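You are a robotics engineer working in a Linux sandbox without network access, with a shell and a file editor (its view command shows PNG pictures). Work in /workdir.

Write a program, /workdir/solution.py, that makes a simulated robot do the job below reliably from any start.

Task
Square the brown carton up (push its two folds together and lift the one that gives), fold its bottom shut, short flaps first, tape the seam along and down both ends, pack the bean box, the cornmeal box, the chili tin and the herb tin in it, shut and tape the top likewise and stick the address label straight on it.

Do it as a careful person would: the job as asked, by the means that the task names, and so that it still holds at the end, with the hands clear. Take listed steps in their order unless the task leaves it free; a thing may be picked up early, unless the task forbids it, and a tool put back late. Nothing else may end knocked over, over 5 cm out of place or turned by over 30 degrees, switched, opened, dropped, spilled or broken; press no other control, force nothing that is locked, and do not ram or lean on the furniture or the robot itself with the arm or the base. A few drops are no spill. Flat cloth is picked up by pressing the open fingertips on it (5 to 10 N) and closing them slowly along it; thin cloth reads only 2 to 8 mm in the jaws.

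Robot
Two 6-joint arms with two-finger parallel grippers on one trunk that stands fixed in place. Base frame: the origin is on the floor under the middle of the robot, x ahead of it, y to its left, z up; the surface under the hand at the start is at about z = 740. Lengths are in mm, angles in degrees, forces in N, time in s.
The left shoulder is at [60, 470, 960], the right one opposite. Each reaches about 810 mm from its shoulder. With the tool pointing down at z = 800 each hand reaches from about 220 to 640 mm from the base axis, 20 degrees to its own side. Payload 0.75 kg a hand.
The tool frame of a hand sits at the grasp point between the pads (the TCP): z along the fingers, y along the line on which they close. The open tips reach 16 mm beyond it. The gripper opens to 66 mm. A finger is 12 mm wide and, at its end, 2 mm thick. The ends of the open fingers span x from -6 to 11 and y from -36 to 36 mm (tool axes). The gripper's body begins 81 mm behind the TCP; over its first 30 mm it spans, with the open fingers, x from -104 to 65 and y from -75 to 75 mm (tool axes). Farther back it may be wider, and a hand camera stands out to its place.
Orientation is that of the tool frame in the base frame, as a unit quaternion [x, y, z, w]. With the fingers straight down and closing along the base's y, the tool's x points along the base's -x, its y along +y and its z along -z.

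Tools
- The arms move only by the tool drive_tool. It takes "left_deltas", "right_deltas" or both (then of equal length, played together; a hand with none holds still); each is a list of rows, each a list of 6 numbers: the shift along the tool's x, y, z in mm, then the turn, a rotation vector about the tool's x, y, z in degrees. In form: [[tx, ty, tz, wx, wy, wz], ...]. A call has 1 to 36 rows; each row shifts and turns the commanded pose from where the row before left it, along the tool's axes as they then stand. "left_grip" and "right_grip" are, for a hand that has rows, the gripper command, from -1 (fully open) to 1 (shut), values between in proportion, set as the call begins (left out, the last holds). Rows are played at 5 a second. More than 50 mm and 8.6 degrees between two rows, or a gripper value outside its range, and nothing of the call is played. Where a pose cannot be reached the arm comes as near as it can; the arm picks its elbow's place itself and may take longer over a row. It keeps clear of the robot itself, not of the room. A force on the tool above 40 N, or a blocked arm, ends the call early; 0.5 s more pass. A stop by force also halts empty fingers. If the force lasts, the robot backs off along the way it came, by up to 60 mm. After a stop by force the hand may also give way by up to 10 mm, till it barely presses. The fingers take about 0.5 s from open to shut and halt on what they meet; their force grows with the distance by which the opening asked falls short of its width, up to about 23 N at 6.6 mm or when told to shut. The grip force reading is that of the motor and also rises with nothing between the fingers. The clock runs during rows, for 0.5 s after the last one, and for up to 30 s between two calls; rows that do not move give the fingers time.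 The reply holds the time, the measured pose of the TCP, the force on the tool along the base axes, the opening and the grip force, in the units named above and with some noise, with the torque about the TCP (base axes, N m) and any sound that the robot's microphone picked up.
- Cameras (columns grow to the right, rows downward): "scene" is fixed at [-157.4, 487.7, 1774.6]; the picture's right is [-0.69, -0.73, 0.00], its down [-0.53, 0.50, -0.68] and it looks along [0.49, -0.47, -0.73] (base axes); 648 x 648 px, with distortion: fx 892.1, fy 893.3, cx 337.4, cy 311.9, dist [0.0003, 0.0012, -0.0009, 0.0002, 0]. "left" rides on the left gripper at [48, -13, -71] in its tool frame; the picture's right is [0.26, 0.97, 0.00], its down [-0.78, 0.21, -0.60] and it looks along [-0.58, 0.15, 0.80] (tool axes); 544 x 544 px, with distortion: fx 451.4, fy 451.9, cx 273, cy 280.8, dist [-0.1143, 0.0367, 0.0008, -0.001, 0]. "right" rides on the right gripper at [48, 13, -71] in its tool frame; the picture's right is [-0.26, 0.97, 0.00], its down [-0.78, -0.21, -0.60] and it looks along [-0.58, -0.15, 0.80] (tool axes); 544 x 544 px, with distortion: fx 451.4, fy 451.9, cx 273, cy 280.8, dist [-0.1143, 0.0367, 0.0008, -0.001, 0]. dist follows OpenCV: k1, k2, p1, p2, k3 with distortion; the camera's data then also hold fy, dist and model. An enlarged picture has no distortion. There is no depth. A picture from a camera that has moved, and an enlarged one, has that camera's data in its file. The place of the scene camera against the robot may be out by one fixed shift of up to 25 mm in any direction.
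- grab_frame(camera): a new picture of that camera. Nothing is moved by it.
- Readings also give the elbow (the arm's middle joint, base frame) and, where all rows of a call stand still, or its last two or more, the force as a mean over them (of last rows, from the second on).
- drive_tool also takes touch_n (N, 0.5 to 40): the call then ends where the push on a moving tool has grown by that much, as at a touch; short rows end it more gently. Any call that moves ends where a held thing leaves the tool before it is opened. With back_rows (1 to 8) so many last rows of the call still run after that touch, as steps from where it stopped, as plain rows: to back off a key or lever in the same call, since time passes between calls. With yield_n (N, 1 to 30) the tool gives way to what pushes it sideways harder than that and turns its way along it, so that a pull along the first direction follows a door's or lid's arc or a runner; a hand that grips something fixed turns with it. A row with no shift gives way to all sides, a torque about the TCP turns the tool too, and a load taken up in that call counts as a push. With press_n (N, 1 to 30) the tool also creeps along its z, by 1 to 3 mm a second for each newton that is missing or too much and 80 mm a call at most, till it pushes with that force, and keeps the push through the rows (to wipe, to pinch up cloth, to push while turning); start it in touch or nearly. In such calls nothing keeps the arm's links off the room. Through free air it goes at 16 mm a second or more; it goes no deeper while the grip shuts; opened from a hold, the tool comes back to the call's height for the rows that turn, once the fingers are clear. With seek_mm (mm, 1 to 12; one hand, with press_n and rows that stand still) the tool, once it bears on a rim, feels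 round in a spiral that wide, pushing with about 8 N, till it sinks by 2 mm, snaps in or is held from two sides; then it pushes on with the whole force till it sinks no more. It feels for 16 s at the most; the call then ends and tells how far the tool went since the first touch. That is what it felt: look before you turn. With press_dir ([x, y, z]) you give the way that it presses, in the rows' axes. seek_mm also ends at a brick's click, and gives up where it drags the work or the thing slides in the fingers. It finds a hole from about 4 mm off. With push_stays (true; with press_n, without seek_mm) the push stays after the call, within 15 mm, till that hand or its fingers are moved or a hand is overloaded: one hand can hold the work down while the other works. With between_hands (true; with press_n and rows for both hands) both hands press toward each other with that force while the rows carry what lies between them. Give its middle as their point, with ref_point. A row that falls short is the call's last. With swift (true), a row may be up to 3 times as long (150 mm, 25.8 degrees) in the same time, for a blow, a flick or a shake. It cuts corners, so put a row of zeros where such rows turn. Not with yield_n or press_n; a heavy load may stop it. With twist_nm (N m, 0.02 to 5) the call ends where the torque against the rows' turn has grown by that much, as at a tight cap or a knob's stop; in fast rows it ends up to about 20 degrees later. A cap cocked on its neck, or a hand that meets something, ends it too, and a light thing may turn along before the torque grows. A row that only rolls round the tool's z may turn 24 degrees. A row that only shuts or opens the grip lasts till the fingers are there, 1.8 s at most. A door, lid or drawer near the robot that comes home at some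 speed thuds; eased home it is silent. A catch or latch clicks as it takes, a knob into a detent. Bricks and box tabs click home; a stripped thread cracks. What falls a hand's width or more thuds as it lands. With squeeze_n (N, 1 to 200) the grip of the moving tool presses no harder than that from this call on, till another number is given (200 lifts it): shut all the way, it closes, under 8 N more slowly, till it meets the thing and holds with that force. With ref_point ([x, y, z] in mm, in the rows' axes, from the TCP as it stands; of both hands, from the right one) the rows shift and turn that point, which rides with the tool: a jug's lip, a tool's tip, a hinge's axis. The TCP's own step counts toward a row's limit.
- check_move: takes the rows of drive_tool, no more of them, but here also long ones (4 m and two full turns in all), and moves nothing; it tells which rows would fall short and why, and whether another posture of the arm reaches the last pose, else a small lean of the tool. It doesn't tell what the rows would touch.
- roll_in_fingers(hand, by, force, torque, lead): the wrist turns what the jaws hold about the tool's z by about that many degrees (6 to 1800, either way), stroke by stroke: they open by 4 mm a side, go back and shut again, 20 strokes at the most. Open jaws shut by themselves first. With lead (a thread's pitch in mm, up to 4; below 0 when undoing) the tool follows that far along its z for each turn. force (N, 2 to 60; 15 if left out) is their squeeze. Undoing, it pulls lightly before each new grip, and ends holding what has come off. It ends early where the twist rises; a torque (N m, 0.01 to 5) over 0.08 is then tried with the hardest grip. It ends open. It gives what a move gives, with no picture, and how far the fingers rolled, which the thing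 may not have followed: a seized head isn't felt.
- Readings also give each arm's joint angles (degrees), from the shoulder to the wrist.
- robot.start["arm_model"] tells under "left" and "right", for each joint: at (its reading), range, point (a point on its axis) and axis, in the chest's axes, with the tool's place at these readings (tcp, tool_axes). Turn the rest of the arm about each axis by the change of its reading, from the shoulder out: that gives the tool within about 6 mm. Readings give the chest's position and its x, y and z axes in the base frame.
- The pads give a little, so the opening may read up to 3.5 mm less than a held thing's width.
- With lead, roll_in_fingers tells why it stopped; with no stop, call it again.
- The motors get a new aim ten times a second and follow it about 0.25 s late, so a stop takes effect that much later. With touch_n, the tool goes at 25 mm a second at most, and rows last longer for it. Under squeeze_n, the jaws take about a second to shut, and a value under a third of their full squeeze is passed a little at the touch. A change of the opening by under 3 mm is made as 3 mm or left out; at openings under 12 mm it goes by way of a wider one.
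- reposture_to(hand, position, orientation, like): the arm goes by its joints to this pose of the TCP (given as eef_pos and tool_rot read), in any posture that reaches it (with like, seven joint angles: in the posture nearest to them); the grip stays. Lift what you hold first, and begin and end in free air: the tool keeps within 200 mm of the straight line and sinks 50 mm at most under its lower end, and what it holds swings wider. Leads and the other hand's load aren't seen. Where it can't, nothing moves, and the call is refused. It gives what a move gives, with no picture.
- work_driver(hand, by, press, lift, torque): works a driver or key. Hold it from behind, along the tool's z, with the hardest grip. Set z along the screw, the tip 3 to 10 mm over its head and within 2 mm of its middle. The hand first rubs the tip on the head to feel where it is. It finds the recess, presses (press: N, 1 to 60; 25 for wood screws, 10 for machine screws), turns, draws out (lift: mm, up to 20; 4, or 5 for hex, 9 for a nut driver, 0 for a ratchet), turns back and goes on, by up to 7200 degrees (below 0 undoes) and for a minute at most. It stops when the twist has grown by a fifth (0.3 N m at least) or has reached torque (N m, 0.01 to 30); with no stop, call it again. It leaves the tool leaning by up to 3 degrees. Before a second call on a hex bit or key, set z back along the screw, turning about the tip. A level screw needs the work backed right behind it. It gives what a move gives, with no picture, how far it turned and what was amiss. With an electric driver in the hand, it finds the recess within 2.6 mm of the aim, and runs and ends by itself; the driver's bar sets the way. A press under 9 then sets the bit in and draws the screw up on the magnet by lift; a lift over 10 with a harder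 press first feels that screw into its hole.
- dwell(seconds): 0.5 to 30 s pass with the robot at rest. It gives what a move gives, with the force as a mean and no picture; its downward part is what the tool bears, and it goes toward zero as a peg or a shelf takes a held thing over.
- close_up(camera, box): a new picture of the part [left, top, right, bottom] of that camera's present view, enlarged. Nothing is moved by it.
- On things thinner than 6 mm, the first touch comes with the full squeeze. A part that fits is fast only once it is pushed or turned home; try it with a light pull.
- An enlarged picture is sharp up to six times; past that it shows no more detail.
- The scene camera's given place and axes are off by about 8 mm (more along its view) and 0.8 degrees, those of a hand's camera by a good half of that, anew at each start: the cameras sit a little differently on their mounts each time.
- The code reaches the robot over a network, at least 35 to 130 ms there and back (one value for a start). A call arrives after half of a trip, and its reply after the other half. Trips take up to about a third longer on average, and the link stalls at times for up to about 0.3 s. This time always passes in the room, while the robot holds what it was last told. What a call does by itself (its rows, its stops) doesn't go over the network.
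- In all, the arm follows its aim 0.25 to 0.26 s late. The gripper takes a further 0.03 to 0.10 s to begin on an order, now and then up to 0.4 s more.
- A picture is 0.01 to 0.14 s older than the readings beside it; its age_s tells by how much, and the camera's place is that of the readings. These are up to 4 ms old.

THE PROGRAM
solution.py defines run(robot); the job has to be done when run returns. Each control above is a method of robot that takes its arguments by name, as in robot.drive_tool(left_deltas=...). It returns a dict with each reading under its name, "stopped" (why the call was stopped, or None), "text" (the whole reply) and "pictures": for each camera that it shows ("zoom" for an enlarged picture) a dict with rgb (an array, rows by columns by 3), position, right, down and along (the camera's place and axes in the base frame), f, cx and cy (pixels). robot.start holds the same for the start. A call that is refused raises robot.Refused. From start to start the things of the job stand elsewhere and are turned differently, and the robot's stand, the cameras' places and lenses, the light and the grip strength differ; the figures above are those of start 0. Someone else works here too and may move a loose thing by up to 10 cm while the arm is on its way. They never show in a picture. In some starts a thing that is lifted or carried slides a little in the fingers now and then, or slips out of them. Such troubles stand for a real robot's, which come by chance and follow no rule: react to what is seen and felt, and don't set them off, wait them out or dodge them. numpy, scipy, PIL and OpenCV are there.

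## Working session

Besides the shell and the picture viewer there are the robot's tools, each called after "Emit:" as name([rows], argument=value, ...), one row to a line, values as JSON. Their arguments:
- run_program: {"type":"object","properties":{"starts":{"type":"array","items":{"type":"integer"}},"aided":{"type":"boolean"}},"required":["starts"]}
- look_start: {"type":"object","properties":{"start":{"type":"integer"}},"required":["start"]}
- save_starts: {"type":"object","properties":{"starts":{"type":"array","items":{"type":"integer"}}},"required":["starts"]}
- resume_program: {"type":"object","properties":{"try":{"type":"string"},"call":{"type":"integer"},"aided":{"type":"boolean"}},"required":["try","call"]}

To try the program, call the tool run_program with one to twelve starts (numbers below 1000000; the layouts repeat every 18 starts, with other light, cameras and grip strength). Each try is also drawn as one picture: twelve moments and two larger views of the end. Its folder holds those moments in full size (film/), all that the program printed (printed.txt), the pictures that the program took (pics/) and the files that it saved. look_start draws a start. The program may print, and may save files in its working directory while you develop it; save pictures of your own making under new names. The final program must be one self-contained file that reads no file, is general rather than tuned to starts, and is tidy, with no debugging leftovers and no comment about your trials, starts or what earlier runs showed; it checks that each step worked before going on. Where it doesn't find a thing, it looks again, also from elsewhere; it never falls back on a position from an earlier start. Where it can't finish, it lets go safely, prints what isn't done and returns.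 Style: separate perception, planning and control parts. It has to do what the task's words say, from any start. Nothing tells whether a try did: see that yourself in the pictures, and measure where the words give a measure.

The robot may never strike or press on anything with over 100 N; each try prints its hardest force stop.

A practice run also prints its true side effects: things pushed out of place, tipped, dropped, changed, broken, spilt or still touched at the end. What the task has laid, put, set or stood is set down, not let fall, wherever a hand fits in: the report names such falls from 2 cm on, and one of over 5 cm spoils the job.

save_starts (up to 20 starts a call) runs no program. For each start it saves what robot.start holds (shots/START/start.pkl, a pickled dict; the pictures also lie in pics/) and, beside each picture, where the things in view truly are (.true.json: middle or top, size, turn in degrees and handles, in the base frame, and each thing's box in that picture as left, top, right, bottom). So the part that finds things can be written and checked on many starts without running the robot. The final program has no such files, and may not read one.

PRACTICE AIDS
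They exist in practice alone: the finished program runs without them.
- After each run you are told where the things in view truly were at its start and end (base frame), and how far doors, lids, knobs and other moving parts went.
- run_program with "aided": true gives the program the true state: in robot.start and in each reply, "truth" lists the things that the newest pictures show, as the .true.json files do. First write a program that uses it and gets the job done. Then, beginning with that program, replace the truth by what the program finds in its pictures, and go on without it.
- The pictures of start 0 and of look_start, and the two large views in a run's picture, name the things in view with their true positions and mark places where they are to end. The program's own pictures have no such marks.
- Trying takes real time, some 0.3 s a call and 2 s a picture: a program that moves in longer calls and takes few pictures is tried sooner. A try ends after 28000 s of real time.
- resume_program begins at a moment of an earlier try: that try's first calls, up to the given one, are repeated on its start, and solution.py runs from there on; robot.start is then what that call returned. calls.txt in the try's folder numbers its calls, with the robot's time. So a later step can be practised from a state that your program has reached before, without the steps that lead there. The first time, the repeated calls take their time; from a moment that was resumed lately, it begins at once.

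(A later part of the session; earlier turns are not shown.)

Emit:
run_program(starts=[1,3,4,5,7,8,10,11,12,13], aided=true)

```text
start 1: the program ran to its end; ended at 1285 s after 735 calls; force stops 0; side effects: none; picture: runs/101_start1/film.png
truly, at the start (base frame, mm): brown carton middle [365.0, -216.0, 742.0], turned -77.0 degrees; bean box middle [518.0, 16.0, 760.0], turned -5.0 degrees; brown carton inside top [322.0, -227.0, 818.0], turned -77.0 degrees; cornmeal box middle [254.0, -4.0, 760.0], turned 1.0 degrees; chili tin middle [287.0, 136.0, 760.0], turned -19.0 degrees; herb tin middle [430.0, 96.0, 760.0], turned -35.0 degrees; address label middle [535.0, 144.0, 815.0], turned -88.0 degrees; brown carton left wall middle [357.0, -182.0, 748.0], turned to 2.0 degrees (shut 90.0, open 0.0); brown carton back wall middle [400.0, -362.0, 751.0], turned to 178.0 degrees (shut 90.0, open 0.0); brown carton front top flap middle [452.0, -196.0, 742.0], turned to 0.0 degrees (shut 90.0, open 0.0); brown carton left top flap middle [440.0, -163.0, 748.0], turned to 0.0 degrees (shut 90.0, open 0.0); brown carton back top flap middle [487.0, -342.0, 751.0], turned to 0.0 degrees (shut 90.0, open 0.0); brown carton front bottom flap middle [279.0, -237.0, 742.0], turned to 0.0 degrees (shut 90.0, open 0.0); brown carton left bottom flap middle [275.0, -202.0, 748.0], turned to 0.0 degrees (shut 90.0, open 0.0); brown carton back bottom flap middle [314.0, -383.0, 751.0], turned to 0.0 degrees (shut 90.0, open 0.0); label feeder middle [561.0, 145.0, 777.0], turned -88.0 degrees
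truly, at the end (base frame, mm): brown carton middle [421.0, -73.0, 792.0], turned -5.0 degrees; address label middle [424.0, -120.0, 845.0], turned -94.0 degrees; wooden tray middle [347.0, 390.0, 752.0], turned -90.0 degrees; red tape gun middle [524.0, -562.0, 769.0], turned 3.0 degrees; brown carton back wall middle [408.0, -227.0, 792.0], turned to 90.7 degrees (shut 90.0, open 0.0); brown carton back top flap middle [412.0, -189.0, 843.0], turned to 90.3 degrees (shut 90.0, open 0.0); brown carton left top flap middle [341.0, -143.0, 839.0], turned to 90.0 degrees (shut 90.0, open 0.0); brown carton right top flap middle [488.0, -157.0, 839.0], turned to 90.0 degrees (shut 90.0, open 0.0)
truly, parts that move: brown carton left wall turns from 90 (shut) to 0 (open) degrees: 2 at the start, 2 to 135 on the way, 89.3 at the end; brown carton back wall turns from 90 (shut) to 0 (open) degrees: 178 at the start, 45 to 178 on the way, 90.7 at the end; brown carton front top flap turns from 90 (shut) to 0 (open) degrees: 0 at the start, -54.6 to 90.4 on the way, 90.3 at the end; brown carton left top flap turns from 90 (shut) to 0 (open) degrees: 0 at the start, 0 to 131.8 on the way, 90 at the end; brown carton back top flap turns from 90 (shut) to 0 (open) degrees: 0 at the start, -64.8 to 90.4 on the way, 90.3 at the end; brown carton front bottom flap turns from 90 (shut) to 0 (open) degrees: 0 at the start, 0 to 90.4 on the way, 90 at the end; brown carton left bottom flap turns from 90 (shut) to 0 (open) degrees: 0 at the start, 0 to 139.2 on the way, 89.7 at the end; brown carton back bottom flap turns from 90 (shut) to 0 (open) degrees: 0 at the start, -1.2 to 90.4 on the way, 90 at the end

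start 3: the program ran to its end; ended at 1384 s after 755 calls; force stops 0; side effects: none; picture: runs/101_start3/film.png
truly, at the start (base frame, mm): brown carton middle [365.0, -110.0, 742.0], turned -66.0 degrees; bean box middle [329.0, 82.0, 760.0], turned -11.0 degrees; brown carton inside top [325.0, -129.0, 818.0], turned -66.0 degrees; cornmeal box middle [521.0, 149.0, 760.0], turned 30.0 degrees; chili tin middle [279.0, 164.0, 760.0], turned -9.0 degrees; herb tin middle [402.0, 196.0, 760.0], turned 37.0 degrees; address label middle [636.0, 141.0, 815.0], turned -90.0 degrees; brown carton left wall middle [351.0, -78.0, 748.0], turned to 2.0 degrees (shut 90.0, open 0.0); brown carton left bottom flap middle [273.0, -113.0, 748.0], turned to 0.0 degrees (shut 90.0, open 0.0); brown carton front bottom flap middle [284.0, -147.0, 742.0], turned to 0.0 degrees (shut 90.0, open 0.0); brown carton left top flap middle [428.0, -43.0, 748.0], turned to 0.0 degrees (shut 90.0, open 0.0); brown carton front top flap middle [446.0, -74.0, 742.0], turned to 0.0 degrees (shut 90.0, open 0.0); brown carton back wall middle [427.0, -247.0, 751.0], turned to 178.0 degrees (shut 90.0, open 0.0); brown carton back bottom flap middle [346.0, -284.0, 751.0], turned to 0.0 degrees (shut 90.0, open 0.0); brown carton back top flap middle [508.0, -210.0, 751.0], turned to 0.0 degrees (shut 90.0, open 0.0); brown carton right wall middle [442.0, -279.0, 744.0], turned to 2.0 degrees (shut 90.0, open 0.0)
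truly, at the end (base frame, mm): brown carton middle [431.0, -76.0, 792.0], turned -5.0 degrees; address label middle [438.0, -123.0, 845.0], turned -94.0 degrees; wooden tray middle [397.0, 440.0, 752.0], turned -90.0 degrees; red tape gun middle [458.0, -462.0, 769.0], turned 7.0 degrees; brown carton back wall middle [419.0, -230.0, 792.0], turned to 90.4 degrees (shut 90.0, open 0.0); brown carton back top flap middle [422.0, -192.0, 843.0], turned to 90.3 degrees (shut 90.0, open 0.0); brown carton left top flap middle [351.0, -147.0, 839.0], turned to 90.0 degrees (shut 90.0, open 0.0); brown carton right top flap middle [498.0, -160.0, 839.0], turned to 90.0 degrees (shut 90.0, open 0.0); brown carton left wall middle [313.0, -144.0, 792.0], turned to 89.5 degrees (shut 90.0, open 0.0)
truly, parts that move: brown carton left wall turns from 90 (shut) to 0 (open) degrees: 2 at the start, 2 to 135 on the way, 89.5 at the end; brown carton left bottom flap turns from 90 (shut) to 0 (open) degrees: 0 at the start, 0 to 140.6 on the way, 89.7 at the end; brown carton front bottom flap turns from 90 (shut) to 0 (open) degrees: 0 at the start, 0 to 90.4 on the way, 90 at the end; brown carton left top flap turns from 90 (shut) to 0 (open) degrees: 0 at the start, 0 to 131.9 on the way, 90 at the end; brown carton front top flap turns from 90 (shut) to 0 (open) degrees: 0 at the start, -56.5 to 90.4 on the way, 90.3 at the end; brown carton back wall turns from 90 (shut) to 0 (open) degrees: 178 at the start, 45 to 178 on the way, 90.4 at the end; brown carton back bottom flap turns from 90 (shut) to 0 (open) degrees: 0 at the start, -0.1 to 90.4 on the way, 90 at the end; brown carton back top flap turns from 90 (shut) to 0 (open) degrees: 0 at the start, -60.7 to 90.4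 on the way, 90.3 at the end

start 4: the program ran to its end; ended at 1821 s after 971 calls; force stops 0; side effects: none; picture: runs/101_start4/film.png
truly, at the start (base frame, mm): bean box middle [255.0, -3.0, 760.0], turned -8.0 degrees; brown carton inside top [307.0, -214.0, 818.0], turned -90.0 degrees; cornmeal box middle [392.0, -54.0, 760.0], turned 1.0 degrees; chili tin middle [574.0, -107.0, 760.0], turned -88.0 degrees; herb tin middle [253.0, 78.0, 760.0], turned 3.0 degrees; address label middle [557.0, 100.0, 815.0], turned -95.0 degrees; brown carton left wall middle [352.0, -179.0, 748.0], turned to 2.0 degrees (shut 90.0, open 0.0); brown carton left top flap middle [437.0, -180.0, 748.0], turned to 0.0 degrees (shut 90.0, open 0.0); brown carton left bottom flap middle [267.0, -179.0, 748.0], turned to 0.0 degrees (shut 90.0, open 0.0); brown carton front top flap middle [441.0, -215.0, 742.0], turned to 0.0 degrees (shut 90.0, open 0.0); brown carton front bottom flap middle [263.0, -214.0, 742.0], turned to 0.0 degrees (shut 90.0, open 0.0); brown carton back wall middle [352.0, -364.0, 751.0], turned to 178.0 degrees (shut 90.0, open 0.0); label feeder middle [583.0, 98.0, 777.0], turned -95.0 degrees; brown carton back top flap middle [440.0, -365.0, 751.0], turned to 0.0 degrees (shut 90.0, open 0.0); brown carton back bottom flap middle [263.0, -364.0, 751.0], turned to 0.0 degrees (shut 90.0, open 0.0); wooden tray middle [347.0, 340.0, 752.0], turned -90.0 degrees
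truly, at the end (base frame, mm): brown carton middle [435.0, -105.0, 792.0], turned -16.0 degrees; address label middle [557.0, 100.0, 815.0], turned -95.0 degrees; red tape gun middle [437.0, -558.0, 769.0], turned 21.0 degrees; wooden tray middle [347.0, 340.0, 752.0], turned -90.0 degrees; brown carton back top flap middle [403.0, -224.0, 866.0], turned to 53.2 degrees (shut 90.0, open 0.0); brown carton back wall middle [394.0, -253.0, 792.0], turned to 90.7 degrees (shut 90.0, open 0.0); brown carton right top flap middle [485.0, -200.0, 841.0], turned to 87.6 degrees (shut 90.0, open 0.0); brown carton left top flap middle [344.0, -159.0, 841.0], turned to 87.6 degrees (shut 90.0, open 0.0); lunch tin middle [270.0, 820.0, 760.0], turned -90.0 degrees; brown carton right wall middle [522.0, -210.0, 792.0], turned to 89.3 degrees (shut 90.0, open 0.0); brown carton front top flap middle [427.0, -135.0, 866.0], turned to 53.2 degrees (shut 90.0, open 0.0); carrier stand middle [417.0, 875.0, 791.0], turned 0.0 degrees
truly, parts that move: brown carton left wall turns from 90 (shut) to 0 (open) degrees: 2 at the start, 2 to 135 on the way, 89.3 at the end; brown carton left top flap turns from 90 (shut) to 0 (open) degrees: 0 at the start, 0 to 131.9 on the way, 87.6 at the end; brown carton left bottom flap turns from 90 (shut) to 0 (open) degrees: 0 at the start, 0 to 140.7 on the way, 89.7 at the end; brown carton front top flap turns from 90 (shut) to 0 (open) degrees: 0 at the start, -57.5 to 90.5 on the way, 53.2 at the end; brown carton front bottom flap turns from 90 (shut) to 0 (open) degrees: 0 at the start, 0 to 90.4 on the way, 90 at the end; brown carton back wall turns from 90 (shut) to 0 (open) degrees: 178 at the start, 45 to 178 on the way, 90.7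 at the end; brown carton back top flap turns from 90 (shut) to 0 (open) degrees: 0 at the start, -62.4 to 90.5 on the way, 53.2 at the end; brown carton back bottom flap turns from 90 (shut) to 0 (open) degrees: 0 at the start, -1.6 to 90.4 on the way, 90 at the end

start 5: the program ran to its end; ended at 2108 s after 1242 calls; force stops 0; side effects: none; picture: runs/101_start5/film.png
truly, at the start (base frame, mm): brown carton middle [422.0, -258.0, 742.0], turned -90.0 degrees; bean box middle [341.0, -88.0, 760.0], turned 34.0 degrees; brown carton inside top [377.0, -258.0, 818.0], turned -90.0 degrees; cornmeal box middle [589.0, -109.0, 760.0], turned -98.0 degrees; chili tin middle [325.0, 66.0, 760.0], turned -14.0 degrees; herb tin middle [412.0, 49.0, 760.0], turned -84.0 degrees; address label middle [552.0, 43.0, 815.0], turned -90.0 degrees; brown carton left bottom flap middle [337.0, -222.0, 748.0], turned to 0.0 degrees (shut 90.0, open 0.0); brown carton front bottom flap middle [333.0, -258.0, 742.0], turned to 0.0 degrees (shut 90.0, open 0.0); brown carton left wall middle [422.0, -222.0, 748.0], turned to 2.0 degrees (shut 90.0, open 0.0); brown carton back bottom flap middle [333.0, -407.0, 751.0], turned to 0.0 degrees (shut 90.0, open 0.0); brown carton back wall middle [422.0, -407.0, 751.0], turned to 178.0 degrees (shut 90.0, open 0.0); brown carton left top flap middle [507.0, -222.0, 748.0], turned to 0.0 degrees (shut 90.0, open 0.0); brown carton front top flap middle [511.0, -258.0, 742.0], turned to 0.0 degrees (shut 90.0, open 0.0); label feeder middle [578.0, 42.0, 777.0], turned -90.0 degrees; brown carton back top flap middle [511.0, -407.0, 751.0], turned to 0.0 degrees (shut 90.0, open 0.0)
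truly, at the end (base frame, mm): brown carton middle [433.0, -78.0, 792.0], turned -5.0 degrees; address label middle [439.0, -127.0, 845.0], turned -95.0 degrees; red tape gun middle [445.0, -647.0, 769.0], turned 6.0 degrees; wooden tray middle [397.0, 290.0, 752.0], turned -90.0 degrees; brown carton back wall middle [419.0, -231.0, 792.0], turned to 90.5 degrees (shut 90.0, open 0.0); brown carton back top flap middle [423.0, -193.0, 843.0], turned to 90.3 degrees (shut 90.0, open 0.0); brown carton left top flap middle [352.0, -147.0, 839.0], turned to 90.0 degrees (shut 90.0, open 0.0); brown carton right top flap middle [499.0, -162.0, 839.0], turned to 90.0 degrees (shut 90.0, open 0.0); brown carton left wall middle [314.0, -144.0, 792.0], turned to 89.5 degrees (shut 90.0, open 0.0); brown carton front top flap middle [429.0, -116.0, 843.0], turned to 90.3 degrees (shut 90.0, open 0.0)
truly, parts that move: brown carton left bottom flap turns from 90 (shut) to 0 (open) degrees: 0 at the start, 0 to 140.3 on the way, 89.7 at the end; brown carton front bottom flap turns from 90 (shut) to 0 (open) degrees: 0 at the start, 0 to 90.4 on the way, 90 at the end; brown carton left wall turns from 90 (shut) to 0 (open) degrees: 2 at the start, 2 to 135 on the way, 89.5 at the end; brown carton back bottom flap turns from 90 (shut) to 0 (open) degrees: 0 at the start, -1.3 to 90.4 on the way, 90 at the end; brown carton back wall turns from 90 (shut) to 0 (open) degrees: 178 at the start, 45 to 178 on the way, 90.5 at the end; brown carton left top flap turns from 90 (shut) to 0 (open) degrees: 0 at the start, 0 to 128.7 on the way, 90 at the end; brown carton front top flap turns from 90 (shut) to 0 (open) degrees: 0 at the start, -56.3 to 90.4 on the way, 90.3 at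 the end; brown carton back top flap turns from 90 (shut) to 0 (open) degrees: 0 at the start, -63.7 to 90.4 on the way, 90.3 at the end

start 7: the program ran to its end; ended at 1621 s after 870 calls; force stops 0; side effects: none; picture: runs/101_start7/film.png
truly, at the start (base frame, mm): brown carton middle [436.0, -179.0, 742.0], turned -114.0 degrees; bean box middle [323.0, -5.0, 760.0], turned 1.0 degrees; brown carton inside top [395.0, -161.0, 818.0], turned -114.0 degrees; cornmeal box middle [574.0, 22.0, 760.0], turned -19.0 degrees; chili tin middle [454.0, 194.0, 760.0], turned -90.0 degrees; herb tin middle [465.0, 45.0, 760.0], turned 145.0 degrees; address label middle [552.0, 143.0, 815.0], turned -90.0 degrees; brown carton left bottom flap middle [373.0, -112.0, 748.0], turned to 0.0 degrees (shut 90.0, open 0.0); brown carton front bottom flap middle [355.0, -142.0, 742.0], turned to 0.0 degrees (shut 90.0, open 0.0); brown carton left wall middle [450.0, -147.0, 748.0], turned to 2.0 degrees (shut 90.0, open 0.0); brown carton back bottom flap middle [293.0, -279.0, 751.0], turned to 0.0 degrees (shut 90.0, open 0.0); brown carton back wall middle [374.0, -316.0, 751.0], turned to 178.0 degrees (shut 90.0, open 0.0); brown carton right bottom flap middle [282.0, -312.0, 744.0], turned to -0.0 degrees (shut 90.0, open 0.0); brown carton left top flap middle [528.0, -182.0, 748.0], turned to 0.0 degrees (shut 90.0, open 0.0); brown carton front top flap middle [517.0, -216.0, 742.0], turned to 0.0 degrees (shut 90.0, open 0.0); brown carton right wall middle [359.0, -348.0, 744.0], turned to 2.0 degrees (shut 90.0, open 0.0)
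truly, at the end (base frame, mm): brown carton middle [421.0, -76.0, 792.0], turned -3.0 degrees; address label middle [427.0, -118.0, 845.0], turned -90.0 degrees; red tape gun middle [444.0, -558.0, 769.0], turned 10.0 degrees; brown carton back wall middle [414.0, -229.0, 792.0], turned to 90.3 degrees (shut 90.0, open 0.0); brown carton back top flap middle [416.0, -191.0, 843.0], turned to 90.3 degrees (shut 90.0, open 0.0); brown carton left top flap middle [344.0, -149.0, 839.0], turned to 90.0 degrees (shut 90.0, open 0.0); brown carton right top flap middle [491.0, -156.0, 839.0], turned to 90.0 degrees (shut 90.0, open 0.0); brown carton back bottom flap middle [416.0, -191.0, 742.0], turned to 90.0 degrees (shut 90.0, open 0.0); lunch tin middle [320.0, 870.0, 760.0], turned -90.0 degrees; brown carton left wall middle [306.0, -147.0, 792.0], turned to 89.7 degrees (shut 90.0, open 0.0); brown carton front top flap middle [419.0, -114.0, 843.0], turned to 90.3 degrees (shut 90.0, open 0.0)
truly, parts that move: brown carton left bottom flap turns from 90 (shut) to 0 (open) degrees: 0 at the start, 0 to 138 on the way, 89.7 at the end; brown carton front bottom flap turns from 90 (shut) to 0 (open) degrees: 0 at the start, 0 to 90.4 on the way, 90 at the end; brown carton left wall turns from 90 (shut) to 0 (open) degrees: 2 at the start, 2 to 135 on the way, 89.7 at the end; brown carton back bottom flap turns from 90 (shut) to 0 (open) degrees: 0 at the start, -1.5 to 90.4 on the way, 90 at the end; brown carton back wall turns from 90 (shut) to 0 (open) degrees: 178 at the start, 45 to 178 on the way, 90.3 at the end; brown carton right bottom flap turns from 90 (shut) to 0 (open) degrees: -0 at the start, -2.7 to 138.7 on the way, 89.7 at the end; brown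 carton left top flap turns from 90 (shut) to 0 (open) degrees: 0 at the start, 0 to 130.4 on the way, 90 at the end; brown carton front top flap turns from 90 (shut) to 0 (open) degrees: 0 at the start, -54.6 to 90.4 on the way, 90.3 at the end

start 8: the program ran to its end; ended at 1741 s after 1086 calls; force stops 0; side effects: none; picture: runs/101_start8/film.png
truly, at the start (base frame, mm): brown carton middle [358.0, -148.0, 742.0], turned -72.0 degrees; bean box middle [332.0, 81.0, 760.0], turned 31.0 degrees; brown carton inside top [315.0, -162.0, 818.0], turned -72.0 degrees; cornmeal box middle [551.0, 53.0, 760.0], turned -38.0 degrees; chili tin middle [286.0, 200.0, 760.0], turned -13.0 degrees; herb tin middle [469.0, 187.0, 760.0], turned -32.0 degrees; address label middle [573.0, 202.0, 815.0], turned -89.0 degrees; brown carton left bottom flap middle [266.0, -141.0, 748.0], turned to 0.0 degrees (shut 90.0, open 0.0); label feeder middle [599.0, 202.0, 777.0], turned -89.0 degrees; brown carton left wall middle [347.0, -115.0, 748.0], turned to 2.0 degrees (shut 90.0, open 0.0); brown carton front bottom flap middle [273.0, -176.0, 742.0], turned to 0.0 degrees (shut 90.0, open 0.0); wooden tray middle [397.0, 440.0, 752.0], turned -90.0 degrees; brown carton left top flap middle [428.0, -89.0, 748.0], turned to 0.0 degrees (shut 90.0, open 0.0); brown carton front top flap middle [442.0, -121.0, 742.0], turned to 0.0 degrees (shut 90.0, open 0.0); brown carton back bottom flap middle [319.0, -318.0, 751.0], turned to 0.0 degrees (shut 90.0, open 0.0); brown carton back wall middle [403.0, -291.0, 751.0], turned to 178.0 degrees (shut 90.0, open 0.0)
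truly, at the end (base frame, mm): brown carton middle [422.0, -79.0, 792.0], turned -5.0 degrees; address label middle [428.0, -126.0, 846.0], turned -93.0 degrees; wooden tray middle [397.0, 440.0, 752.0], turned -90.0 degrees; red tape gun middle [493.0, -495.0, 769.0], turned -15.0 degrees; brown carton back wall middle [408.0, -232.0, 792.0], turned to 90.4 degrees (shut 90.0, open 0.0); brown carton back top flap middle [412.0, -194.0, 843.0], turned to 90.3 degrees (shut 90.0, open 0.0); brown carton left top flap middle [341.0, -149.0, 839.0], turned to 90.0 degrees (shut 90.0, open 0.0); brown carton right top flap middle [488.0, -163.0, 839.0], turned to 90.0 degrees (shut 90.0, open 0.0); brown carton left wall middle [303.0, -145.0, 792.0], turned to 89.6 degrees (shut 90.0, open 0.0)
truly, parts that move: brown carton left bottom flap turns from 90 (shut) to 0 (open) degrees: 0 at the start, 0 to 140.7 on the way, 89.7 at the end; brown carton left wall turns from 90 (shut) to 0 (open) degrees: 2 at the start, 2 to 135 on the way, 89.6 at the end; brown carton front bottom flap turns from 90 (shut) to 0 (open) degrees: 0 at the start, -0.4 to 90.4 on the way, 90 at the end; brown carton left top flap turns from 90 (shut) to 0 (open) degrees: 0 at the start, 0 to 131.2 on the way, 90 at the end; brown carton front top flap turns from 90 (shut) to 0 (open) degrees: 0 at the start, -54.9 to 90.4 on the way, 90.3 at the end; brown carton back bottom flap turns from 90 (shut) to 0 (open) degrees: 0 at the start, -1.1 to 90.4 on the way, 90 at the end; brown carton back wall turns from 90 (shut) to 0 (open) degrees: 178 at the start, 45 to 178 on the way, 90.4 at the end; brown carton right bottom flap turns from 90 (shut) to 0 (open) degrees: -0 at the start,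 -3.2 to 139.1 on the way, 89.7 at the end

start 10: the program ran to its end; ended at 731 s after 405 calls; force stops 0; side effects: none; picture: runs/101_start10/film.png
truly, at the start (base frame, mm): brown carton middle [372.0, -158.0, 742.0], turned -90.0 degrees; bean box middle [279.0, 132.0, 760.0], turned -108.0 degrees; brown carton inside top [327.0, -158.0, 818.0], turned -90.0 degrees; cornmeal box middle [417.0, 28.0, 760.0], turned 0.0 degrees; chili tin middle [519.0, -1.0, 760.0], turned 60.0 degrees; herb tin middle [386.0, 141.0, 760.0], turned -108.0 degrees; address label middle [502.0, 143.0, 815.0], turned -90.0 degrees; brown carton left bottom flap middle [287.0, -122.0, 748.0], turned to 0.0 degrees (shut 90.0, open 0.0); brown carton left wall middle [372.0, -122.0, 748.0], turned to 2.0 degrees (shut 90.0, open 0.0); brown carton front bottom flap middle [283.0, -158.0, 742.0], turned to 0.0 degrees (shut 90.0, open 0.0); brown carton left top flap middle [457.0, -122.0, 748.0], turned to 0.0 degrees (shut 90.0, open 0.0); brown carton front top flap middle [461.0, -158.0, 742.0], turned to 0.0 degrees (shut 90.0, open 0.0); brown carton back bottom flap middle [283.0, -307.0, 751.0], turned to 0.0 degrees (shut 90.0, open 0.0); brown carton back wall middle [372.0, -307.0, 751.0], turned to 178.0 degrees (shut 90.0, open 0.0); brown carton back top flap middle [461.0, -307.0, 751.0], turned to 0.0 degrees (shut 90.0, open 0.0); label feeder middle [528.0, 142.0, 777.0], turned -90.0 degrees
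truly, at the end (base frame, mm): brown carton middle [455.0, -85.0, 854.0], turned -93.0 degrees; bean box middle [279.0, 132.0, 760.0], turned -108.0 degrees; cornmeal box middle [536.0, 271.0, 760.0], turned 0.0 degrees; chili tin middle [393.0, 231.0, 760.0], turned 151.0 degrees; herb tin middle [386.0, 141.0, 760.0], turned -108.0 degrees; address label middle [502.0, 143.0, 815.0], turned -90.0 degrees; red tape gun middle [398.0, -547.0, 769.0], turned 1.0 degrees; wooden tray middle [347.0, 390.0, 752.0], turned -90.0 degrees; brown carton back top flap middle [358.0, -235.0, 853.0], turned to -0.7 degrees (shut 90.0, open 0.0); brown carton back wall middle [447.0, -239.0, 853.0], turned to 92.5 degrees (shut 90.0, open 0.0); brown carton right top flap middle [365.0, -162.0, 965.0], turned to 0.0 degrees (shut 90.0, open 0.0); brown carton right wall middle [450.0, -167.0, 965.0], turned to 87.5 degrees (shut 90.0, open 0.0); brown carton back bottom flap middle [499.0, -203.0, 855.0], turned to 90.3 degrees (shut 90.0, open 0.0); brown carton right bottom flap middle [497.0, -169.0, 927.0], turned to 90.0 degrees (shut 90.0, open 0.0); brown carton front bottom flap middle [503.0, -126.0, 852.0], turned to 90.3 degrees (shut 90.0, open 0.0)
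truly, parts that move: brown carton left bottom flap turns from 90 (shut) to 0 (open) degrees: 0 at the start, 0 to 139.9 on the way, 90 at the end; brown carton left wall turns from 90 (shut) to 0 (open) degrees: 2 at the start, 2 to 135 on the way, 87.5 at the end; brown carton front bottom flap turns from 90 (shut) to 0 (open) degrees: 0 at the start, 0 to 90.4 on the way, 90.3 at the end; brown carton left top flap turns from 90 (shut) to 0 (open) degrees: 0 at the start, 0 to 0.1 on the way, 0.1 at the end; brown carton front top flap turns from 90 (shut) to 0 (open) degrees: 0 at the start, -1.6 to 2.4 on the way, 0.6 at the end; brown carton back bottom flap turns from 90 (shut) to 0 (open) degrees: 0 at the start, -1.2 to 90.4 on the way, 90.3 at the end; brown carton back wall turns from 90 (shut) to 0 (open) degrees: 178 at the start, 45 to 178 on the way, 92.5 at the end; brown carton back top flap turns from 90 (shut) to 0 (open) degrees: 0 at the start, -0.7 to 3 on the way, -0.7 at the end

start 11: the program ran to its end; ended at 1247 s after 702 calls; force stops 0; side effects: none; picture: runs/101_start11/film.png
truly, at the start (base frame, mm): brown carton middle [372.0, -107.0, 742.0], turned -90.0 degrees; bean box middle [430.0, 91.0, 760.0], turned -176.0 degrees; brown carton inside top [327.0, -107.0, 818.0], turned -90.0 degrees; cornmeal box middle [554.0, 62.0, 760.0], turned -156.0 degrees; chili tin middle [297.0, 93.0, 760.0], turned 0.0 degrees; herb tin middle [383.0, 175.0, 760.0], turned -113.0 degrees; address label middle [502.0, 193.0, 815.0], turned -90.0 degrees; label feeder middle [528.0, 193.0, 777.0], turned -90.0 degrees; brown carton left bottom flap middle [287.0, -72.0, 748.0], turned to 0.0 degrees (shut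 90.0, open 0.0); brown carton left wall middle [372.0, -72.0, 748.0], turned to 2.0 degrees (shut 90.0, open 0.0); brown carton front bottom flap middle [283.0, -107.0, 742.0], turned to 0.0 degrees (shut 90.0, open 0.0); brown carton back wall middle [372.0, -257.0, 751.0], turned to 178.0 degrees (shut 90.0, open 0.0); brown carton back bottom flap middle [283.0, -257.0, 751.0], turned to 0.0 degrees (shut 90.0, open 0.0); brown carton left top flap middle [457.0, -72.0, 748.0], turned to 0.0 degrees (shut 90.0, open 0.0); brown carton front top flap middle [461.0, -107.0, 742.0], turned to 0.0 degrees (shut 90.0, open 0.0); wooden tray middle [347.0, 440.0, 752.0], turned -90.0 degrees
truly, at the end (base frame, mm): brown carton middle [431.0, -77.0, 792.0], turned -7.0 degrees; address label middle [436.0, -117.0, 845.0], turned -95.0 degrees; red tape gun middle [398.0, -499.0, 769.0], turned -1.0 degrees; wooden tray middle [347.0, 440.0, 752.0], turned -90.0 degrees; brown carton back wall middle [413.0, -229.0, 792.0], turned to 90.5 degrees (shut 90.0, open 0.0); brown carton back top flap middle [417.0, -191.0, 843.0], turned to 90.3 degrees (shut 90.0, open 0.0); brown carton left top flap middle [349.0, -143.0, 839.0], turned to 90.0 degrees (shut 90.0, open 0.0); label feeder middle [528.0, 193.0, 777.0], turned -90.0 degrees; brown carton front top flap middle [426.0, -114.0, 843.0], turned to 90.3 degrees (shut 90.0, open 0.0); brown carton left wall middle [311.0, -139.0, 792.0], turned to 89.5 degrees (shut 90.0, open 0.0); brown carton right wall middle [533.0, -167.0, 792.0], turned to 89.5 degrees (shut 90.0, open 0.0)
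truly, parts that move: brown carton left bottom flap turns from 90 (shut) to 0 (open) degrees: 0 at the start, 0 to 139.3 on the way, 89.7 at the end; brown carton left wall turns from 90 (shut) to 0 (open) degrees: 2 at the start, 2 to 135 on the way, 89.5 at the end; brown carton front bottom flap turns from 90 (shut) to 0 (open) degrees: 0 at the start, 0 to 90.4 on the way, 90 at the end; brown carton back wall turns from 90 (shut) to 0 (open) degrees: 178 at the start, 45 to 178 on the way, 90.5 at the end; brown carton back bottom flap turns from 90 (shut) to 0 (open) degrees: 0 at the start, -1.5 to 90.4 on the way, 90 at the end; brown carton left top flap turns from 90 (shut) to 0 (open) degrees: 0 at the start, 0 to 131.9 on the way, 90 at the end; brown carton front top flap turns from 90 (shut) to 0 (open) degrees: 0 at the start, -52.4 to 90.4 on the way, 90.3 at the end; brown carton back top flap turns from 90 (shut) to 0 (open) degrees: 0 at the start, -63.6 to 90.4 on the way, 90.3 at the end

start 12: the program ran to its end; ended at 424 s after 247 calls; force stops 5, the hardest at 40 N; side effects: none; picture: runs/101_start12/film.png
truly, at the start (base frame, mm): bean box middle [263.0, 51.0, 760.0], turned -32.0 degrees; brown carton inside top [413.0, -200.0, 818.0], turned -129.0 degrees; cornmeal box middle [425.0, 3.0, 760.0], turned 179.0 degrees; chili tin middle [257.0, -51.0, 760.0], turned 94.0 degrees; herb tin middle [534.0, -2.0, 760.0], turned 95.0 degrees; address label middle [407.0, 122.0, 815.0], turned -74.0 degrees; label feeder middle [432.0, 129.0, 777.0], turned -74.0 degrees; brown carton back bottom flap middle [285.0, -289.0, 751.0], turned to 0.0 degrees (shut 90.0, open 0.0); brown carton back wall middle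 [354.0, -345.0, 751.0], turned to 178.0 degrees (shut 90.0, open 0.0); brown carton front bottom flap middle [378.0, -172.0, 742.0], turned to 0.0 degrees (shut 90.0, open 0.0); brown carton right bottom flap middle [266.0, -319.0, 744.0], turned to -0.0 degrees (shut 90.0, open 0.0); brown carton right wall middle [332.0, -372.0, 744.0], turned to 2.0 degrees (shut 90.0, open 0.0); brown carton left bottom flap middle [403.0, -147.0, 748.0], turned to 0.0 degrees (shut 90.0, open 0.0); brown carton left wall middle [470.0, -200.0, 748.0], turned to 2.0 degrees (shut 90.0, open 0.0); brown carton back top flap middle [424.0, -400.0, 751.0], turned to 0.0 degrees (shut 90.0, open 0.0); brown carton right top flap middle [399.0, -425.0, 744.0], turned to -0.0 degrees (shut 90.0, open 0.0)
truly, at the end (base frame, mm): brown carton middle [410.0, -145.0, 742.0], turned -100.0 degrees; bean box middle [287.0, 170.0, 760.0], turned 90.0 degrees; brown carton inside top [366.0, -137.0, 818.0], turned -100.0 degrees; cornmeal box middle [592.0, 153.0, 760.0], turned 179.0 degrees; herb tin middle [534.0, -2.0, 760.0], turned 95.0 degrees; address label middle [405.0, 124.0, 815.0], turned -76.0 degrees; red tape gun middle [432.0, -525.0, 769.0], turned -2.0 degrees; wooden tray middle [347.0, 390.0, 752.0], turned -90.0 degrees; brown carton right wall middle [379.0, -328.0, 744.0], turned to 2.0 degrees (shut 90.0, open 0.0); brown carton right top flap middle [463.0, -341.0, 745.0], turned to 0.3 degrees (shut 90.0, open 0.0); brown carton back wall middle [385.0, -293.0, 751.0], turned to 178.0 degrees (shut 90.0, open 0.0); brown carton right bottom flap middle [295.0, -313.0, 744.0], turned to 0.2 degrees (shut 90.0, open 0.0); brown carton back top flap middle [472.0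, -307.0, 751.0], turned to -0.1 degrees (shut 90.0, open 0.0); brown carton back bottom flap middle [297.0, -278.0, 751.0], turned to 0.2 degrees (shut 90.0, open 0.0); lunch tin middle [270.0, 870.0, 760.0], turned -90.0 degrees
truly, parts that move: brown carton back bottom flap turns from 90 (shut) to 0 (open) degrees: 0 at the start, 0 to 0.3 on the way, 0.2 at the end; brown carton back wall turns from 90 (shut) to 0 (open) degrees: 178 at the start, 178 to 178 on the way, 178 at the end; brown carton front bottom flap turns from 90 (shut) to 0 (open) degrees: 0 at the start, 0 to 0.4 on the way, 0.4 at the end; brown carton right bottom flap turns from 90 (shut) to 0 (open) degrees: -0 at the start, -0 to 0.2 on the way, 0.2 at the end; brown carton right wall turns from 90 (shut) to 0 (open) degrees: 2 at the start, 2 to 2 on the way, 2 at the end; brown carton left bottom flap turns from 90 (shut) to 0 (open) degrees: 0 at the start, -0.1 to 0 on the way, -0.1 at the end; brown carton left wall turns from 90 (shut) to 0 (open) degrees: 2 at the start, 2 to 2 on the way, 2 at the end; brown carton back top flap turns from 90 (shut) to 0 (open) degrees: 0 at the start, -0.1 to 0 on the way, -0.1 at the end

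start 13: the program ran to its end; ended at 1843 s after 978 calls; force stops 0; side effects: none; picture: runs/101_start13/film.png
truly, at the start (base frame, mm): brown carton middle [372.0, -58.0, 742.0], turned -90.0 degrees; bean box middle [282.0, 128.0, 760.0], turned 0.0 degrees; brown carton inside top [327.0, -58.0, 818.0], turned -90.0 degrees; cornmeal box middle [417.0, 128.0, 760.0], turned 0.0 degrees; chili tin middle [257.0, 213.0, 760.0], turned -90.0 degrees; herb tin middle [383.0, 266.0, 760.0], turned -19.0 degrees; address label middle [502.0, 243.0, 815.0], turned -90.0 degrees; brown carton left wall middle [372.0, -22.0, 748.0], turned to 2.0 degrees (shut 90.0, open 0.0); brown carton left bottom flap middle [287.0, -22.0, 748.0], turned to 0.0 degrees (shut 90.0, open 0.0); brown carton front bottom flap middle [283.0, -58.0, 742.0], turned to 0.0 degrees (shut 90.0, open 0.0); brown carton back wall middle [372.0, -207.0, 751.0], turned to 178.0 degrees (shut 90.0, open 0.0); brown carton left top flap middle [457.0, -22.0, 748.0], turned to 0.0 degrees (shut 90.0, open 0.0); brown carton back bottom flap middle [283.0, -207.0, 751.0], turned to 0.0 degrees (shut 90.0, open 0.0); brown carton front top flap middle [461.0, -58.0, 742.0], turned to 0.0 degrees (shut 90.0, open 0.0); brown carton back top flap middle [461.0, -207.0, 751.0], turned to 0.0 degrees (shut 90.0, open 0.0); brown carton right wall middle [372.0, -243.0, 744.0], turned to 2.0 degrees (shut 90.0, open 0.0)
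truly, at the end (base frame, mm): brown carton middle [436.0, -61.0, 792.0], turned -4.0 degrees; address label middle [441.0, -104.0, 845.0], turned -92.0 degrees; red tape gun middle [399.0, -462.0, 769.0], turned 12.0 degrees; wooden tray middle [347.0, 490.0, 752.0], turned -90.0 degrees; brown carton back wall middle [424.0, -215.0, 792.0], turned to 90.2 degrees (shut 90.0, open 0.0); brown carton back top flap middle [427.0, -177.0, 843.0], turned to 90.3 degrees (shut 90.0, open 0.0); label feeder middle [528.0, 242.0, 777.0], turned -90.0 degrees; brown carton back bottom flap middle [427.0, -177.0, 742.0], turned to 90.0 degrees (shut 90.0, open 0.0)
truly, parts that move: brown carton left wall turns from 90 (shut) to 0 (open) degrees: 2 at the start, 2 to 135 on the way, 89.8 at the end; brown carton left bottom flap turns from 90 (shut) to 0 (open) degrees: 0 at the start, 0 to 142.2 on the way, 89.7 at the end; brown carton front bottom flap turns from 90 (shut) to 0 (open) degrees: 0 at the start, 0 to 90.4 on the way, 90 at the end; brown carton back wall turns from 90 (shut) to 0 (open) degrees: 178 at the start, 45 to 178 on the way, 90.2 at the end; brown carton left top flap turns from 90 (shut) to 0 (open) degrees: 0 at the start, 0 to 132 on the way, 90 at the end; brown carton back bottom flap turns from 90 (shut) to 0 (open) degrees: 0 at the start, -1 to 90.4 on the way, 90 at the end; brown carton front top flap turns from 90 (shut) to 0 (open) degrees: 0 at the start, -57.5 to 90.4 on the way, 90.3 at the end; brown carton back top flap turns from 90 (shut) to 0 (open) degrees: 0 at the start, -63.3 to 90.4 on the way, 90.3 at the end
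```

```bash
cd /workdir; W=230 N=14 ./sum 101 "contrasts|reach_round"
```

```text
--- 1: == CK 732 before 16finish t=1275.4
  contrasts 24 21 22 22 25 29 38 50 57 61 64 65 57 56 55 55 49 43 | bare {'T': 0, 'F': 0, 'N': 0}
  RETRY 472 the herb tin is not in the hand ['pack_all:2137', 'pack:2122', 'pick:1566', 'check_hold:1576']
  contrasts 27 22 20 21 25 32 43 53 59 64 66 66 41 36 35 44 43 40 | bare {'T': 0, 'F': 0, 'N': 0}
ALL DONE 1284.8
real time 1440 cpu 51
--- 10: == CK 309 before 08flip t=555.1
  contrasts 2 4 5 4 -1 4 18 31 46 56 64 70 52 63 68 72 75 78 80 nan nan nan nan nan 30 31 33 57 49 42 | bare {'T': 0, 'F': 0, 'N': 0}
  RETRY 336 the carton is not to be made out ['flip:2074', 'sight_carton:1830']
  RETRY 349 the carton is not to be made out ['recover:1667', 'sight_carton:1830']
  RETRY 362 the carton is not to be made out ['recover:1667', 'sight_carton:1830']
  RETRY 375 the carton is not to be made out ['recover:1667', 'sight_carton:1830']
  RETRY 388 the carton is not to be made out ['recover:1667', 'sight_carton:1830']
  RETRY 401 the carton is not to be made out ['recover:1667', 'sight_carton:1830']
TROUBLE flip the carton is not to be made out ['attempt:53', 'recover:1667', 'sight_carton:1830']
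real time 859 cpu 55
--- 11: == CK 699 before 16finish t=1237.3
  contrasts 6 -1 -3 -1 1 9 22 36 48 56 63 68 53 65 71 70 72 76 75 75 nan nan nan nan 47 43 43 63 55 48 | bare {'T': 0, 'F': 0, 'N': 0}
  contrasts 3 1 0 -2 2 12 28 45 56 64 69 72 47 60 69 73 78 78 76 75 nan nan nan nan 38 37 39 44 41 38 | bare {'T': 0, 'F': 0, 'N': 0}
ALL DONE 1246.7
real time 1454 cpu 52
--- 12: == CK 149 before 03square t=270.8
  STOP 154 stopped in row 18 (left hand): the arm was blocked; the commanded pose is now the measured one
  RETRY 154 stopped in row 18 (left hand): the arm was blocked; the commanded pose is now the measured one ['square:1784', 'lift_fold:1756', 'move:1352', 'play:1373']
  STOP 182 stopped in row 2 (left hand): the force on the tool passed its limit at 40 N (the readings are from after the stop); the commanded pose is now the measured one
  RETRY 182 stopped in row 2 (left hand): the force on the tool passed its limit at 40 N (the readings are from after the stop); the commanded pose is now the measured one ['square:1784', 'lift_fold:1756', 'move:1352', 'play:1373'
  STOP 199 stopped in row 3 (left hand): the force on the tool passed its limit at 40 N (the readings are from after the stop); the commanded pose is now the measured one
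  RETRY 199 stopped in row 3 (left hand): the force on the tool passed its limit at 40 N (the readings are from after the stop); the commanded pose is now the measured one ['square:1784', 'lift_fold:1756', 'move:1352', 'play:1373'
  STOP 213 stopped in row 3 (left hand): the force on the tool passed its limit at 40 N (the readings are from after the stop); the commanded pose is now the measured one
  RETRY 213 stopped in row 3 (left hand): the force on the tool passed its limit at 40 N (the readings are from after the stop); the commanded pose is now the measured one ['square:1784', 'lift_fold:1756', 'move:1352', 'play:1373'
  STOP 226 stopped in row 4 (left hand): the force on the tool passed its limit at 40 N (the readings are from after the stop); the commanded pose is now the measured one
  RETRY 226 stopped in row 4 (left hand): the force on the tool passed its limit at 40 N (the readings are from after the stop); the commanded pose is now the measured one ['square:1784', 'lift_fold:1753', 'move:1352', 'play:1373'
  STOP 239 stopped in row 4 (left hand): the force on the tool passed its limit at 40 N (the readings are from after the stop); the commanded pose is now the measured one
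  RETRY 239 stopped in row 4 (left hand): the force on the tool passed its limit at 40 N (the readings are from after the stop); the commanded pose is now the measured one ['square:1784', 'lift_fold:1753', 'move:1352', 'play:1373'
TROUBLE square stopped in row 4 (left hand): the force on the tool passed its limit at 40 N (the readings are from after the stop); the commanded pose is now the measured one ['attempt:54', 'square:1784', 'lift_fold:1753', 'move:1
real time 475 cpu 33
--- 13: == CK 975 before 16finish t=1833.1
  RETRY 92 stopped in row 5 (left hand): the held thing left the tool; the commanded pose is now the measured one ['make_room:1695', '<genexpr>:1695', 'bring:1604', 'shift:1595', 'pick:1565', 'move:1352', 'play:1373']
  RETRY 97 the cornmeal box is not in the hand ['recover:1665', 'free_hands:1658', 'check_hold:1576']
  contrasts 18 13 10 11 14 20 30 43 55 64 70 74 67 76 79 80 79 78 75 77 nan nan nan nan 47 45 45 62 -1 0 76 -1 0 | bare {'T': 0, 'F': 0, 'N': 2}
  contrasts 19 14 10 11 13 18 29 42 54 64 69 74 67 76 81 81 80 77 77 75 nan nan nan nan 46 45 44 65 1 -0 75 0 -1 | bare {'T': 0, 'F': 0, 'N': 2}
  contrasts 18 15 10 11 14 19 29 43 55 64 68 74 69 77 80 79 79 78 77 78 nan nan nan nan 48 46 46 65 -1 1 78 -0 -1 | bare {'T': 0, 'F': 0, 'N': 2}
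  OOR 433 row 13 (row 13: the arm can't take that pose from this posture; short by 6.0 mm and 2.0 degrees)
  RETRY 433 right hand out of reach, approached as far as the arm can ['tape:2046', 'put_gun_back:1924', 'turn_wrist:1991', 'move:1352', 'play:1373']
  contrasts 15 11 8 9 11 18 31 45 56 64 68 73 68 77 80 79 79 79 78 76 nan nan nan nan 48 43 43 66 -0 1 77 0 1 | bare {'T': 0, 'F': 0, 'N': 2}
  contrasts 15 11 8 9 10 18 29 43 55 64 69 75 68 76 80 79 79 78 78 76 nan nan nan nan 48 46 46 68 1 0 76 -0 1 | bare {'T': 0, 'F': 0, 'N': 2}
  contrasts 15 11 8 9 11 17 30 43 56 65 69 75 67 77 79 80 79 78 77 77 nan nan nan nan 47 47 45 69 0 1 74 -0 0 | bare {'T': 0, 'F': 0, 'N': 2}
  contrasts 16 11 8 9 11 16 27 41 51 62 69 74 69 77 79 79 78 78 79 77 nan nan nan nan 48 44 43 67 54 49 | bare {'T': 0, 'F': 0, 'N': 0}
  contrasts 16 8 7 9 12 20 34 47 57 64 70 74 65 74 79 81 80 80 78 76 nan nan nan nan 34 39 40 46 42 40 | bare {'T': 0, 'F': 0, 'N': 0}
ALL DONE 1842.7
real time 1997 cpu 75
--- 3: == CK 752 before 16finish t=1374.4
  contrasts 16 11 11 12 18 26 36 48 59 66 67 68 67 64 62 67 69 70 70 nan nan nan nan nan 57 54 56 76 71 68 | bare {'T': 0, 'F': 0, 'N': 0}
  STOP 437 stopped in row 3 (left hand): the held thing left the tool; the commanded pose is now the measured one
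  RETRY 437 stopped in row 3 (left hand): the held thing left the tool; the commanded pose is now the measured one ['pack_all:2137', 'pack:2120', 'fetch:2114', 'bring:1604', 'shift:1596', 'set_down:1580', 'travel:1449', 'move:1352
  RETRY 442 the cornmeal box is not in the hand ['recover:1665', 'free_hands:1658', 'check_hold:1576']
  STOP 475 stopped in row 5 (right hand): the held thing left the tool; the commanded pose is now the measured one
  RETRY 475 stopped in row 5 (right hand): the held thing left the tool; the commanded pose is now the measured one ['pack_all:2137', 'pack:2122', 'pick:1565', 'move:1352', 'play:1373']
  RETRY 480 the chili tin is not in the hand ['recover:1665', 'free_hands:1658', 'check_hold:1576']
  contrasts 20 13 13 14 21 27 39 50 56 63 67 69 37 36 35 50 46 42 | bare {'T': 0, 'F': 0, 'N': 0}
ALL DONE 1383.9
real time 1556 cpu 52
--- 4: == CK 786 before 14tape t=1454.6
  contrasts 24 21 19 22 29 37 47 54 61 67 70 72 54 49 49 75 1 0 73 -0 -1 | bare {'T': 0, 'F': 0, 'N': 2}
  contrasts 22 20 19 21 28 36 47 53 62 68 70 72 53 47 48 74 2 0 75 0 -1 | bare {'T': 0, 'F': 0, 'N': 2}
  OOR 551 row 14 (row 14: the arm can't take that pose from this posture; short by 6.0 mm and 2.0 degrees)
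  RETRY 551 right hand out of reach, approached as far as the arm can ['tape:2046', 'put_gun_back:1924', 'turn_wrist:1991', 'move:1352', 'play:1373']
  contrasts 22 20 19 21 29 36 47 54 61 67 71 71 54 47 49 72 61 52 | bare {'T': 0, 'F': 0, 'N': 0}
  STOP 849 stopped in row 6 (right hand): the held thing left the tool; the commanded pose is now the measured one
  RETRY 849 stopped in row 6 (right hand): the held thing left the tool; the commanded pose is now the measured one ['tape:2037', 'take_gun:1916', 'move:1352', 'play:1373']
  RETRY 855 the tape gun is not in the hand ['recover:1665', 'free_hands:1658', 'check_hold:1576']
  RETRY 882 a long flap did not stay shut ['tape:2030', 'fold_longs:1889']
  RETRY 910 a long flap did not stay shut ['tape:2030', 'fold_longs:1889']
  RETRY 938 a long flap did not stay shut ['tape:2030', 'fold_longs:1889']
  RETRY 966 a long flap did not stay shut ['tape:2030', 'fold_longs:1889']
TROUBLE tape a long flap did not stay shut ['attempt:54', 'tape:2030', 'fold_longs:1889']
real time 1977 cpu 82
--- 5: == CK 1239 before 16finish t=2098.9
  contrasts 1 -2 -3 -2 4 14 30 46 53 62 1 73 13 5 20 44 61 70 76 81 nan nan nan nan 66 64 65 77 2 -0 82 -1 1 | bare {'T': 2, 'F': 0, 'N': 2}
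  contrasts -2 -4 -5 -4 2 11 29 44 53 62 69 75 3 12 32 53 68 74 79 82 nan nan nan nan 66 64 65 77 71 69 | bare {'T': 1, 'F': 0, 'N': 0}
  contrasts -2 -6 -7 -6 -0 10 27 43 52 61 69 74 4 11 30 52 66 74 78 81 nan nan nan nan 68 63 65 76 72 67 | bare {'T': 2, 'F': 0, 'N': 0}
  contrasts -0 -5 -7 -9 -5 5 21 39 50 60 64 69 8 13 34 55 67 74 78 82 nan nan nan nan 67 64 65 75 72 69 | bare {'T': 1, 'F': 0, 'N': 0}
  RETRY 668 the tape did not take ['tape:2049']
  contrasts -2 -6 -7 -8 -4 7 24 40 52 60 66 72 6 14 34 52 68 74 79 81 nan nan nan nan 66 63 65 74 72 68 | bare {'T': 1, 'F': 0, 'N': 0}
  contrasts -1 -5 -6 -4 0 10 28 43 52 60 68 74 10 14 35 57 67 74 78 82 nan nan nan nan 66 64 65 75 73 70 | bare {'T': 1, 'F': 0, 'N': 0}
  contrasts -3 -6 -7 -6 -1 9 26 42 52 60 68 74 13 16 37 57 67 74 78 81 nan nan nan nan 66 63 64 76 74 71 | bare {'T': 0, 'F': 0, 'N': 0}
  contrasts 5 -2 -3 -4 -1 7 26 39 51 58 65 68 7 25 49 62 72 76 81 83 nan nan nan nan 35 36 36 38 33 30 | bare {'T': 1, 'F': 0, 'N': 0}
  contrasts 8 -0 -1 -0 7 18 35 46 57 62 66 69 12 34 55 68 75 78 81 nan nan nan nan nan 36 36 35 37 33 30 | bare {'T': 1, 'F': 0, 'N': 0}
  contrasts 4 -3 -4 -3 4 16 35 46 56 62 66 69 13 36 56 69 75 78 81 nan nan nan nan nan 35 36 35 37 32 30 | bare {'T': 0, 'F': 0, 'N': 0}
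ALL DONE 2108.3
real time 2222 cpu 93
--- 7: == CK 867 before 16finish t=1611.0
  contrasts 12 8 6 3 3 8 20 36 50 62 69 73 64 69 72 76 77 77 78 79 nan nan nan nan 51 49 5 47 42 10 72 68 66 | bare {'T': 0, 'F': 1, 'N': 0}
  contrasts 14 9 6 4 4 9 19 36 49 62 69 73 58 60 66 73 75 78 77 78 nan nan nan nan 50 45 45 73 65 66 | bare {'T': 0, 'F': 0, 'N': 0}
  OOR 720 row 8 (row 8: the arm can't take that pose from this posture; short by 8.0 mm and 2.0 degrees)
  RETRY 720 right hand out of reach, approached as far as the arm can ['tape:2045', 'tape_near_end:1998', 'turn_wrist:1991', 'move:1352', 'play:1373']
  contrasts 10 5 3 5 6 13 26 40 51 62 69 72 63 68 74 78 79 78 79 nan nan nan nan nan 46 44 13 0 -0 2 -0 -0 3 | bare {'T': 0, 'F': 0, 'N': 3}
  contrasts 11 6 5 5 6 13 25 39 51 60 68 73 68 71 75 77 78 78 78 nan nan nan nan nan 45 44 12 0 1 2 1 1 2 | bare {'T': 0, 'F': 0, 'N': 3}
  contrasts 9 4 4 4 6 14 27 40 52 63 70 74 65 71 74 77 78 78 79 nan nan nan nan nan 46 45 12 50 41 38 | bare {'T': 0, 'F': 0, 'N': 0}
ALL DONE 1620.5
real time 1718 cpu 64
--- 8: == CK 1083 before 16finish t=1731.1
  OOR 294 row 14 (row 14: the arm can't take that pose from this posture; short by 13.0 mm and 4.0 degrees)
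  RETRY 294 right hand out of reach, approached as far as the arm can ['tape:2046', 'put_gun_back:1924', 'turn_wrist:1991', 'move:1352', 'play:1373']
  contrasts -0 4 5 6 1 -1 10 24 1 -0 0 nan 34 42 41 41 55 64 69 74 -0 -0 -0 78 32 23 25 74 68 66 | bare {'T': 3, 'F': 0, 'N': 0}
  contrasts -3 4 6 5 -0 0 11 26 38 51 -1 nan 28 31 37 48 61 69 72 79 80 79 -1 79 32 25 27 78 73 71 | bare {'T': 1, 'F': 0, 'N': 0}
  contrasts -3 4 6 7 1 -1 10 25 38 51 -0 nan 27 32 36 48 61 69 73 80 80 79 -1 79 31 25 29 79 74 71 | bare {'T': 1, 'F': 0, 'N': 0}
  contrasts -2 5 7 7 1 -1 10 25 38 50 60 nan 30 31 37 52 64 71 76 80 80 79 77 79 32 24 27 82 76 73 | bare {'T': 0, 'F': 0, 'N': 0}
  OOR 925 row 7 (row 7: the arm can't take that pose from this posture; short by 7.0 mm and 2.0 degrees)
  RETRY 925 right hand out of reach, approached as far as the arm can ['tape:2045', 'tape_near_end:1998', 'turn_wrist:1991', 'move:1352', 'play:1373']
  contrasts 2 3 2 1 -1 2 15 27 41 51 59 nan 36 38 47 58 66 71 79 79 78 77 75 75 31 27 26 -0 0 2 -0 0 4 | bare {'T': 0, 'F': 0, 'N': 3}
  contrasts 1 3 7 2 -1 2 15 28 41 51 59 nan 42 51 54 60 64 70 79 78 77 76 74 75 30 28 26 -1 -0 1 -0 -0 4 | bare {'T': 0, 'F': 0, 'N': 3}
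  contrasts 1 4 8 3 -2 2 16 29 42 52 59 nan 42 50 54 60 66 71 79 78 77 77 75 75 32 27 26 41 35 32 | bare {'T': 0, 'F': 0, 'N': 0}
ALL DONE 1740.5
real time 1941 cpu 67
```

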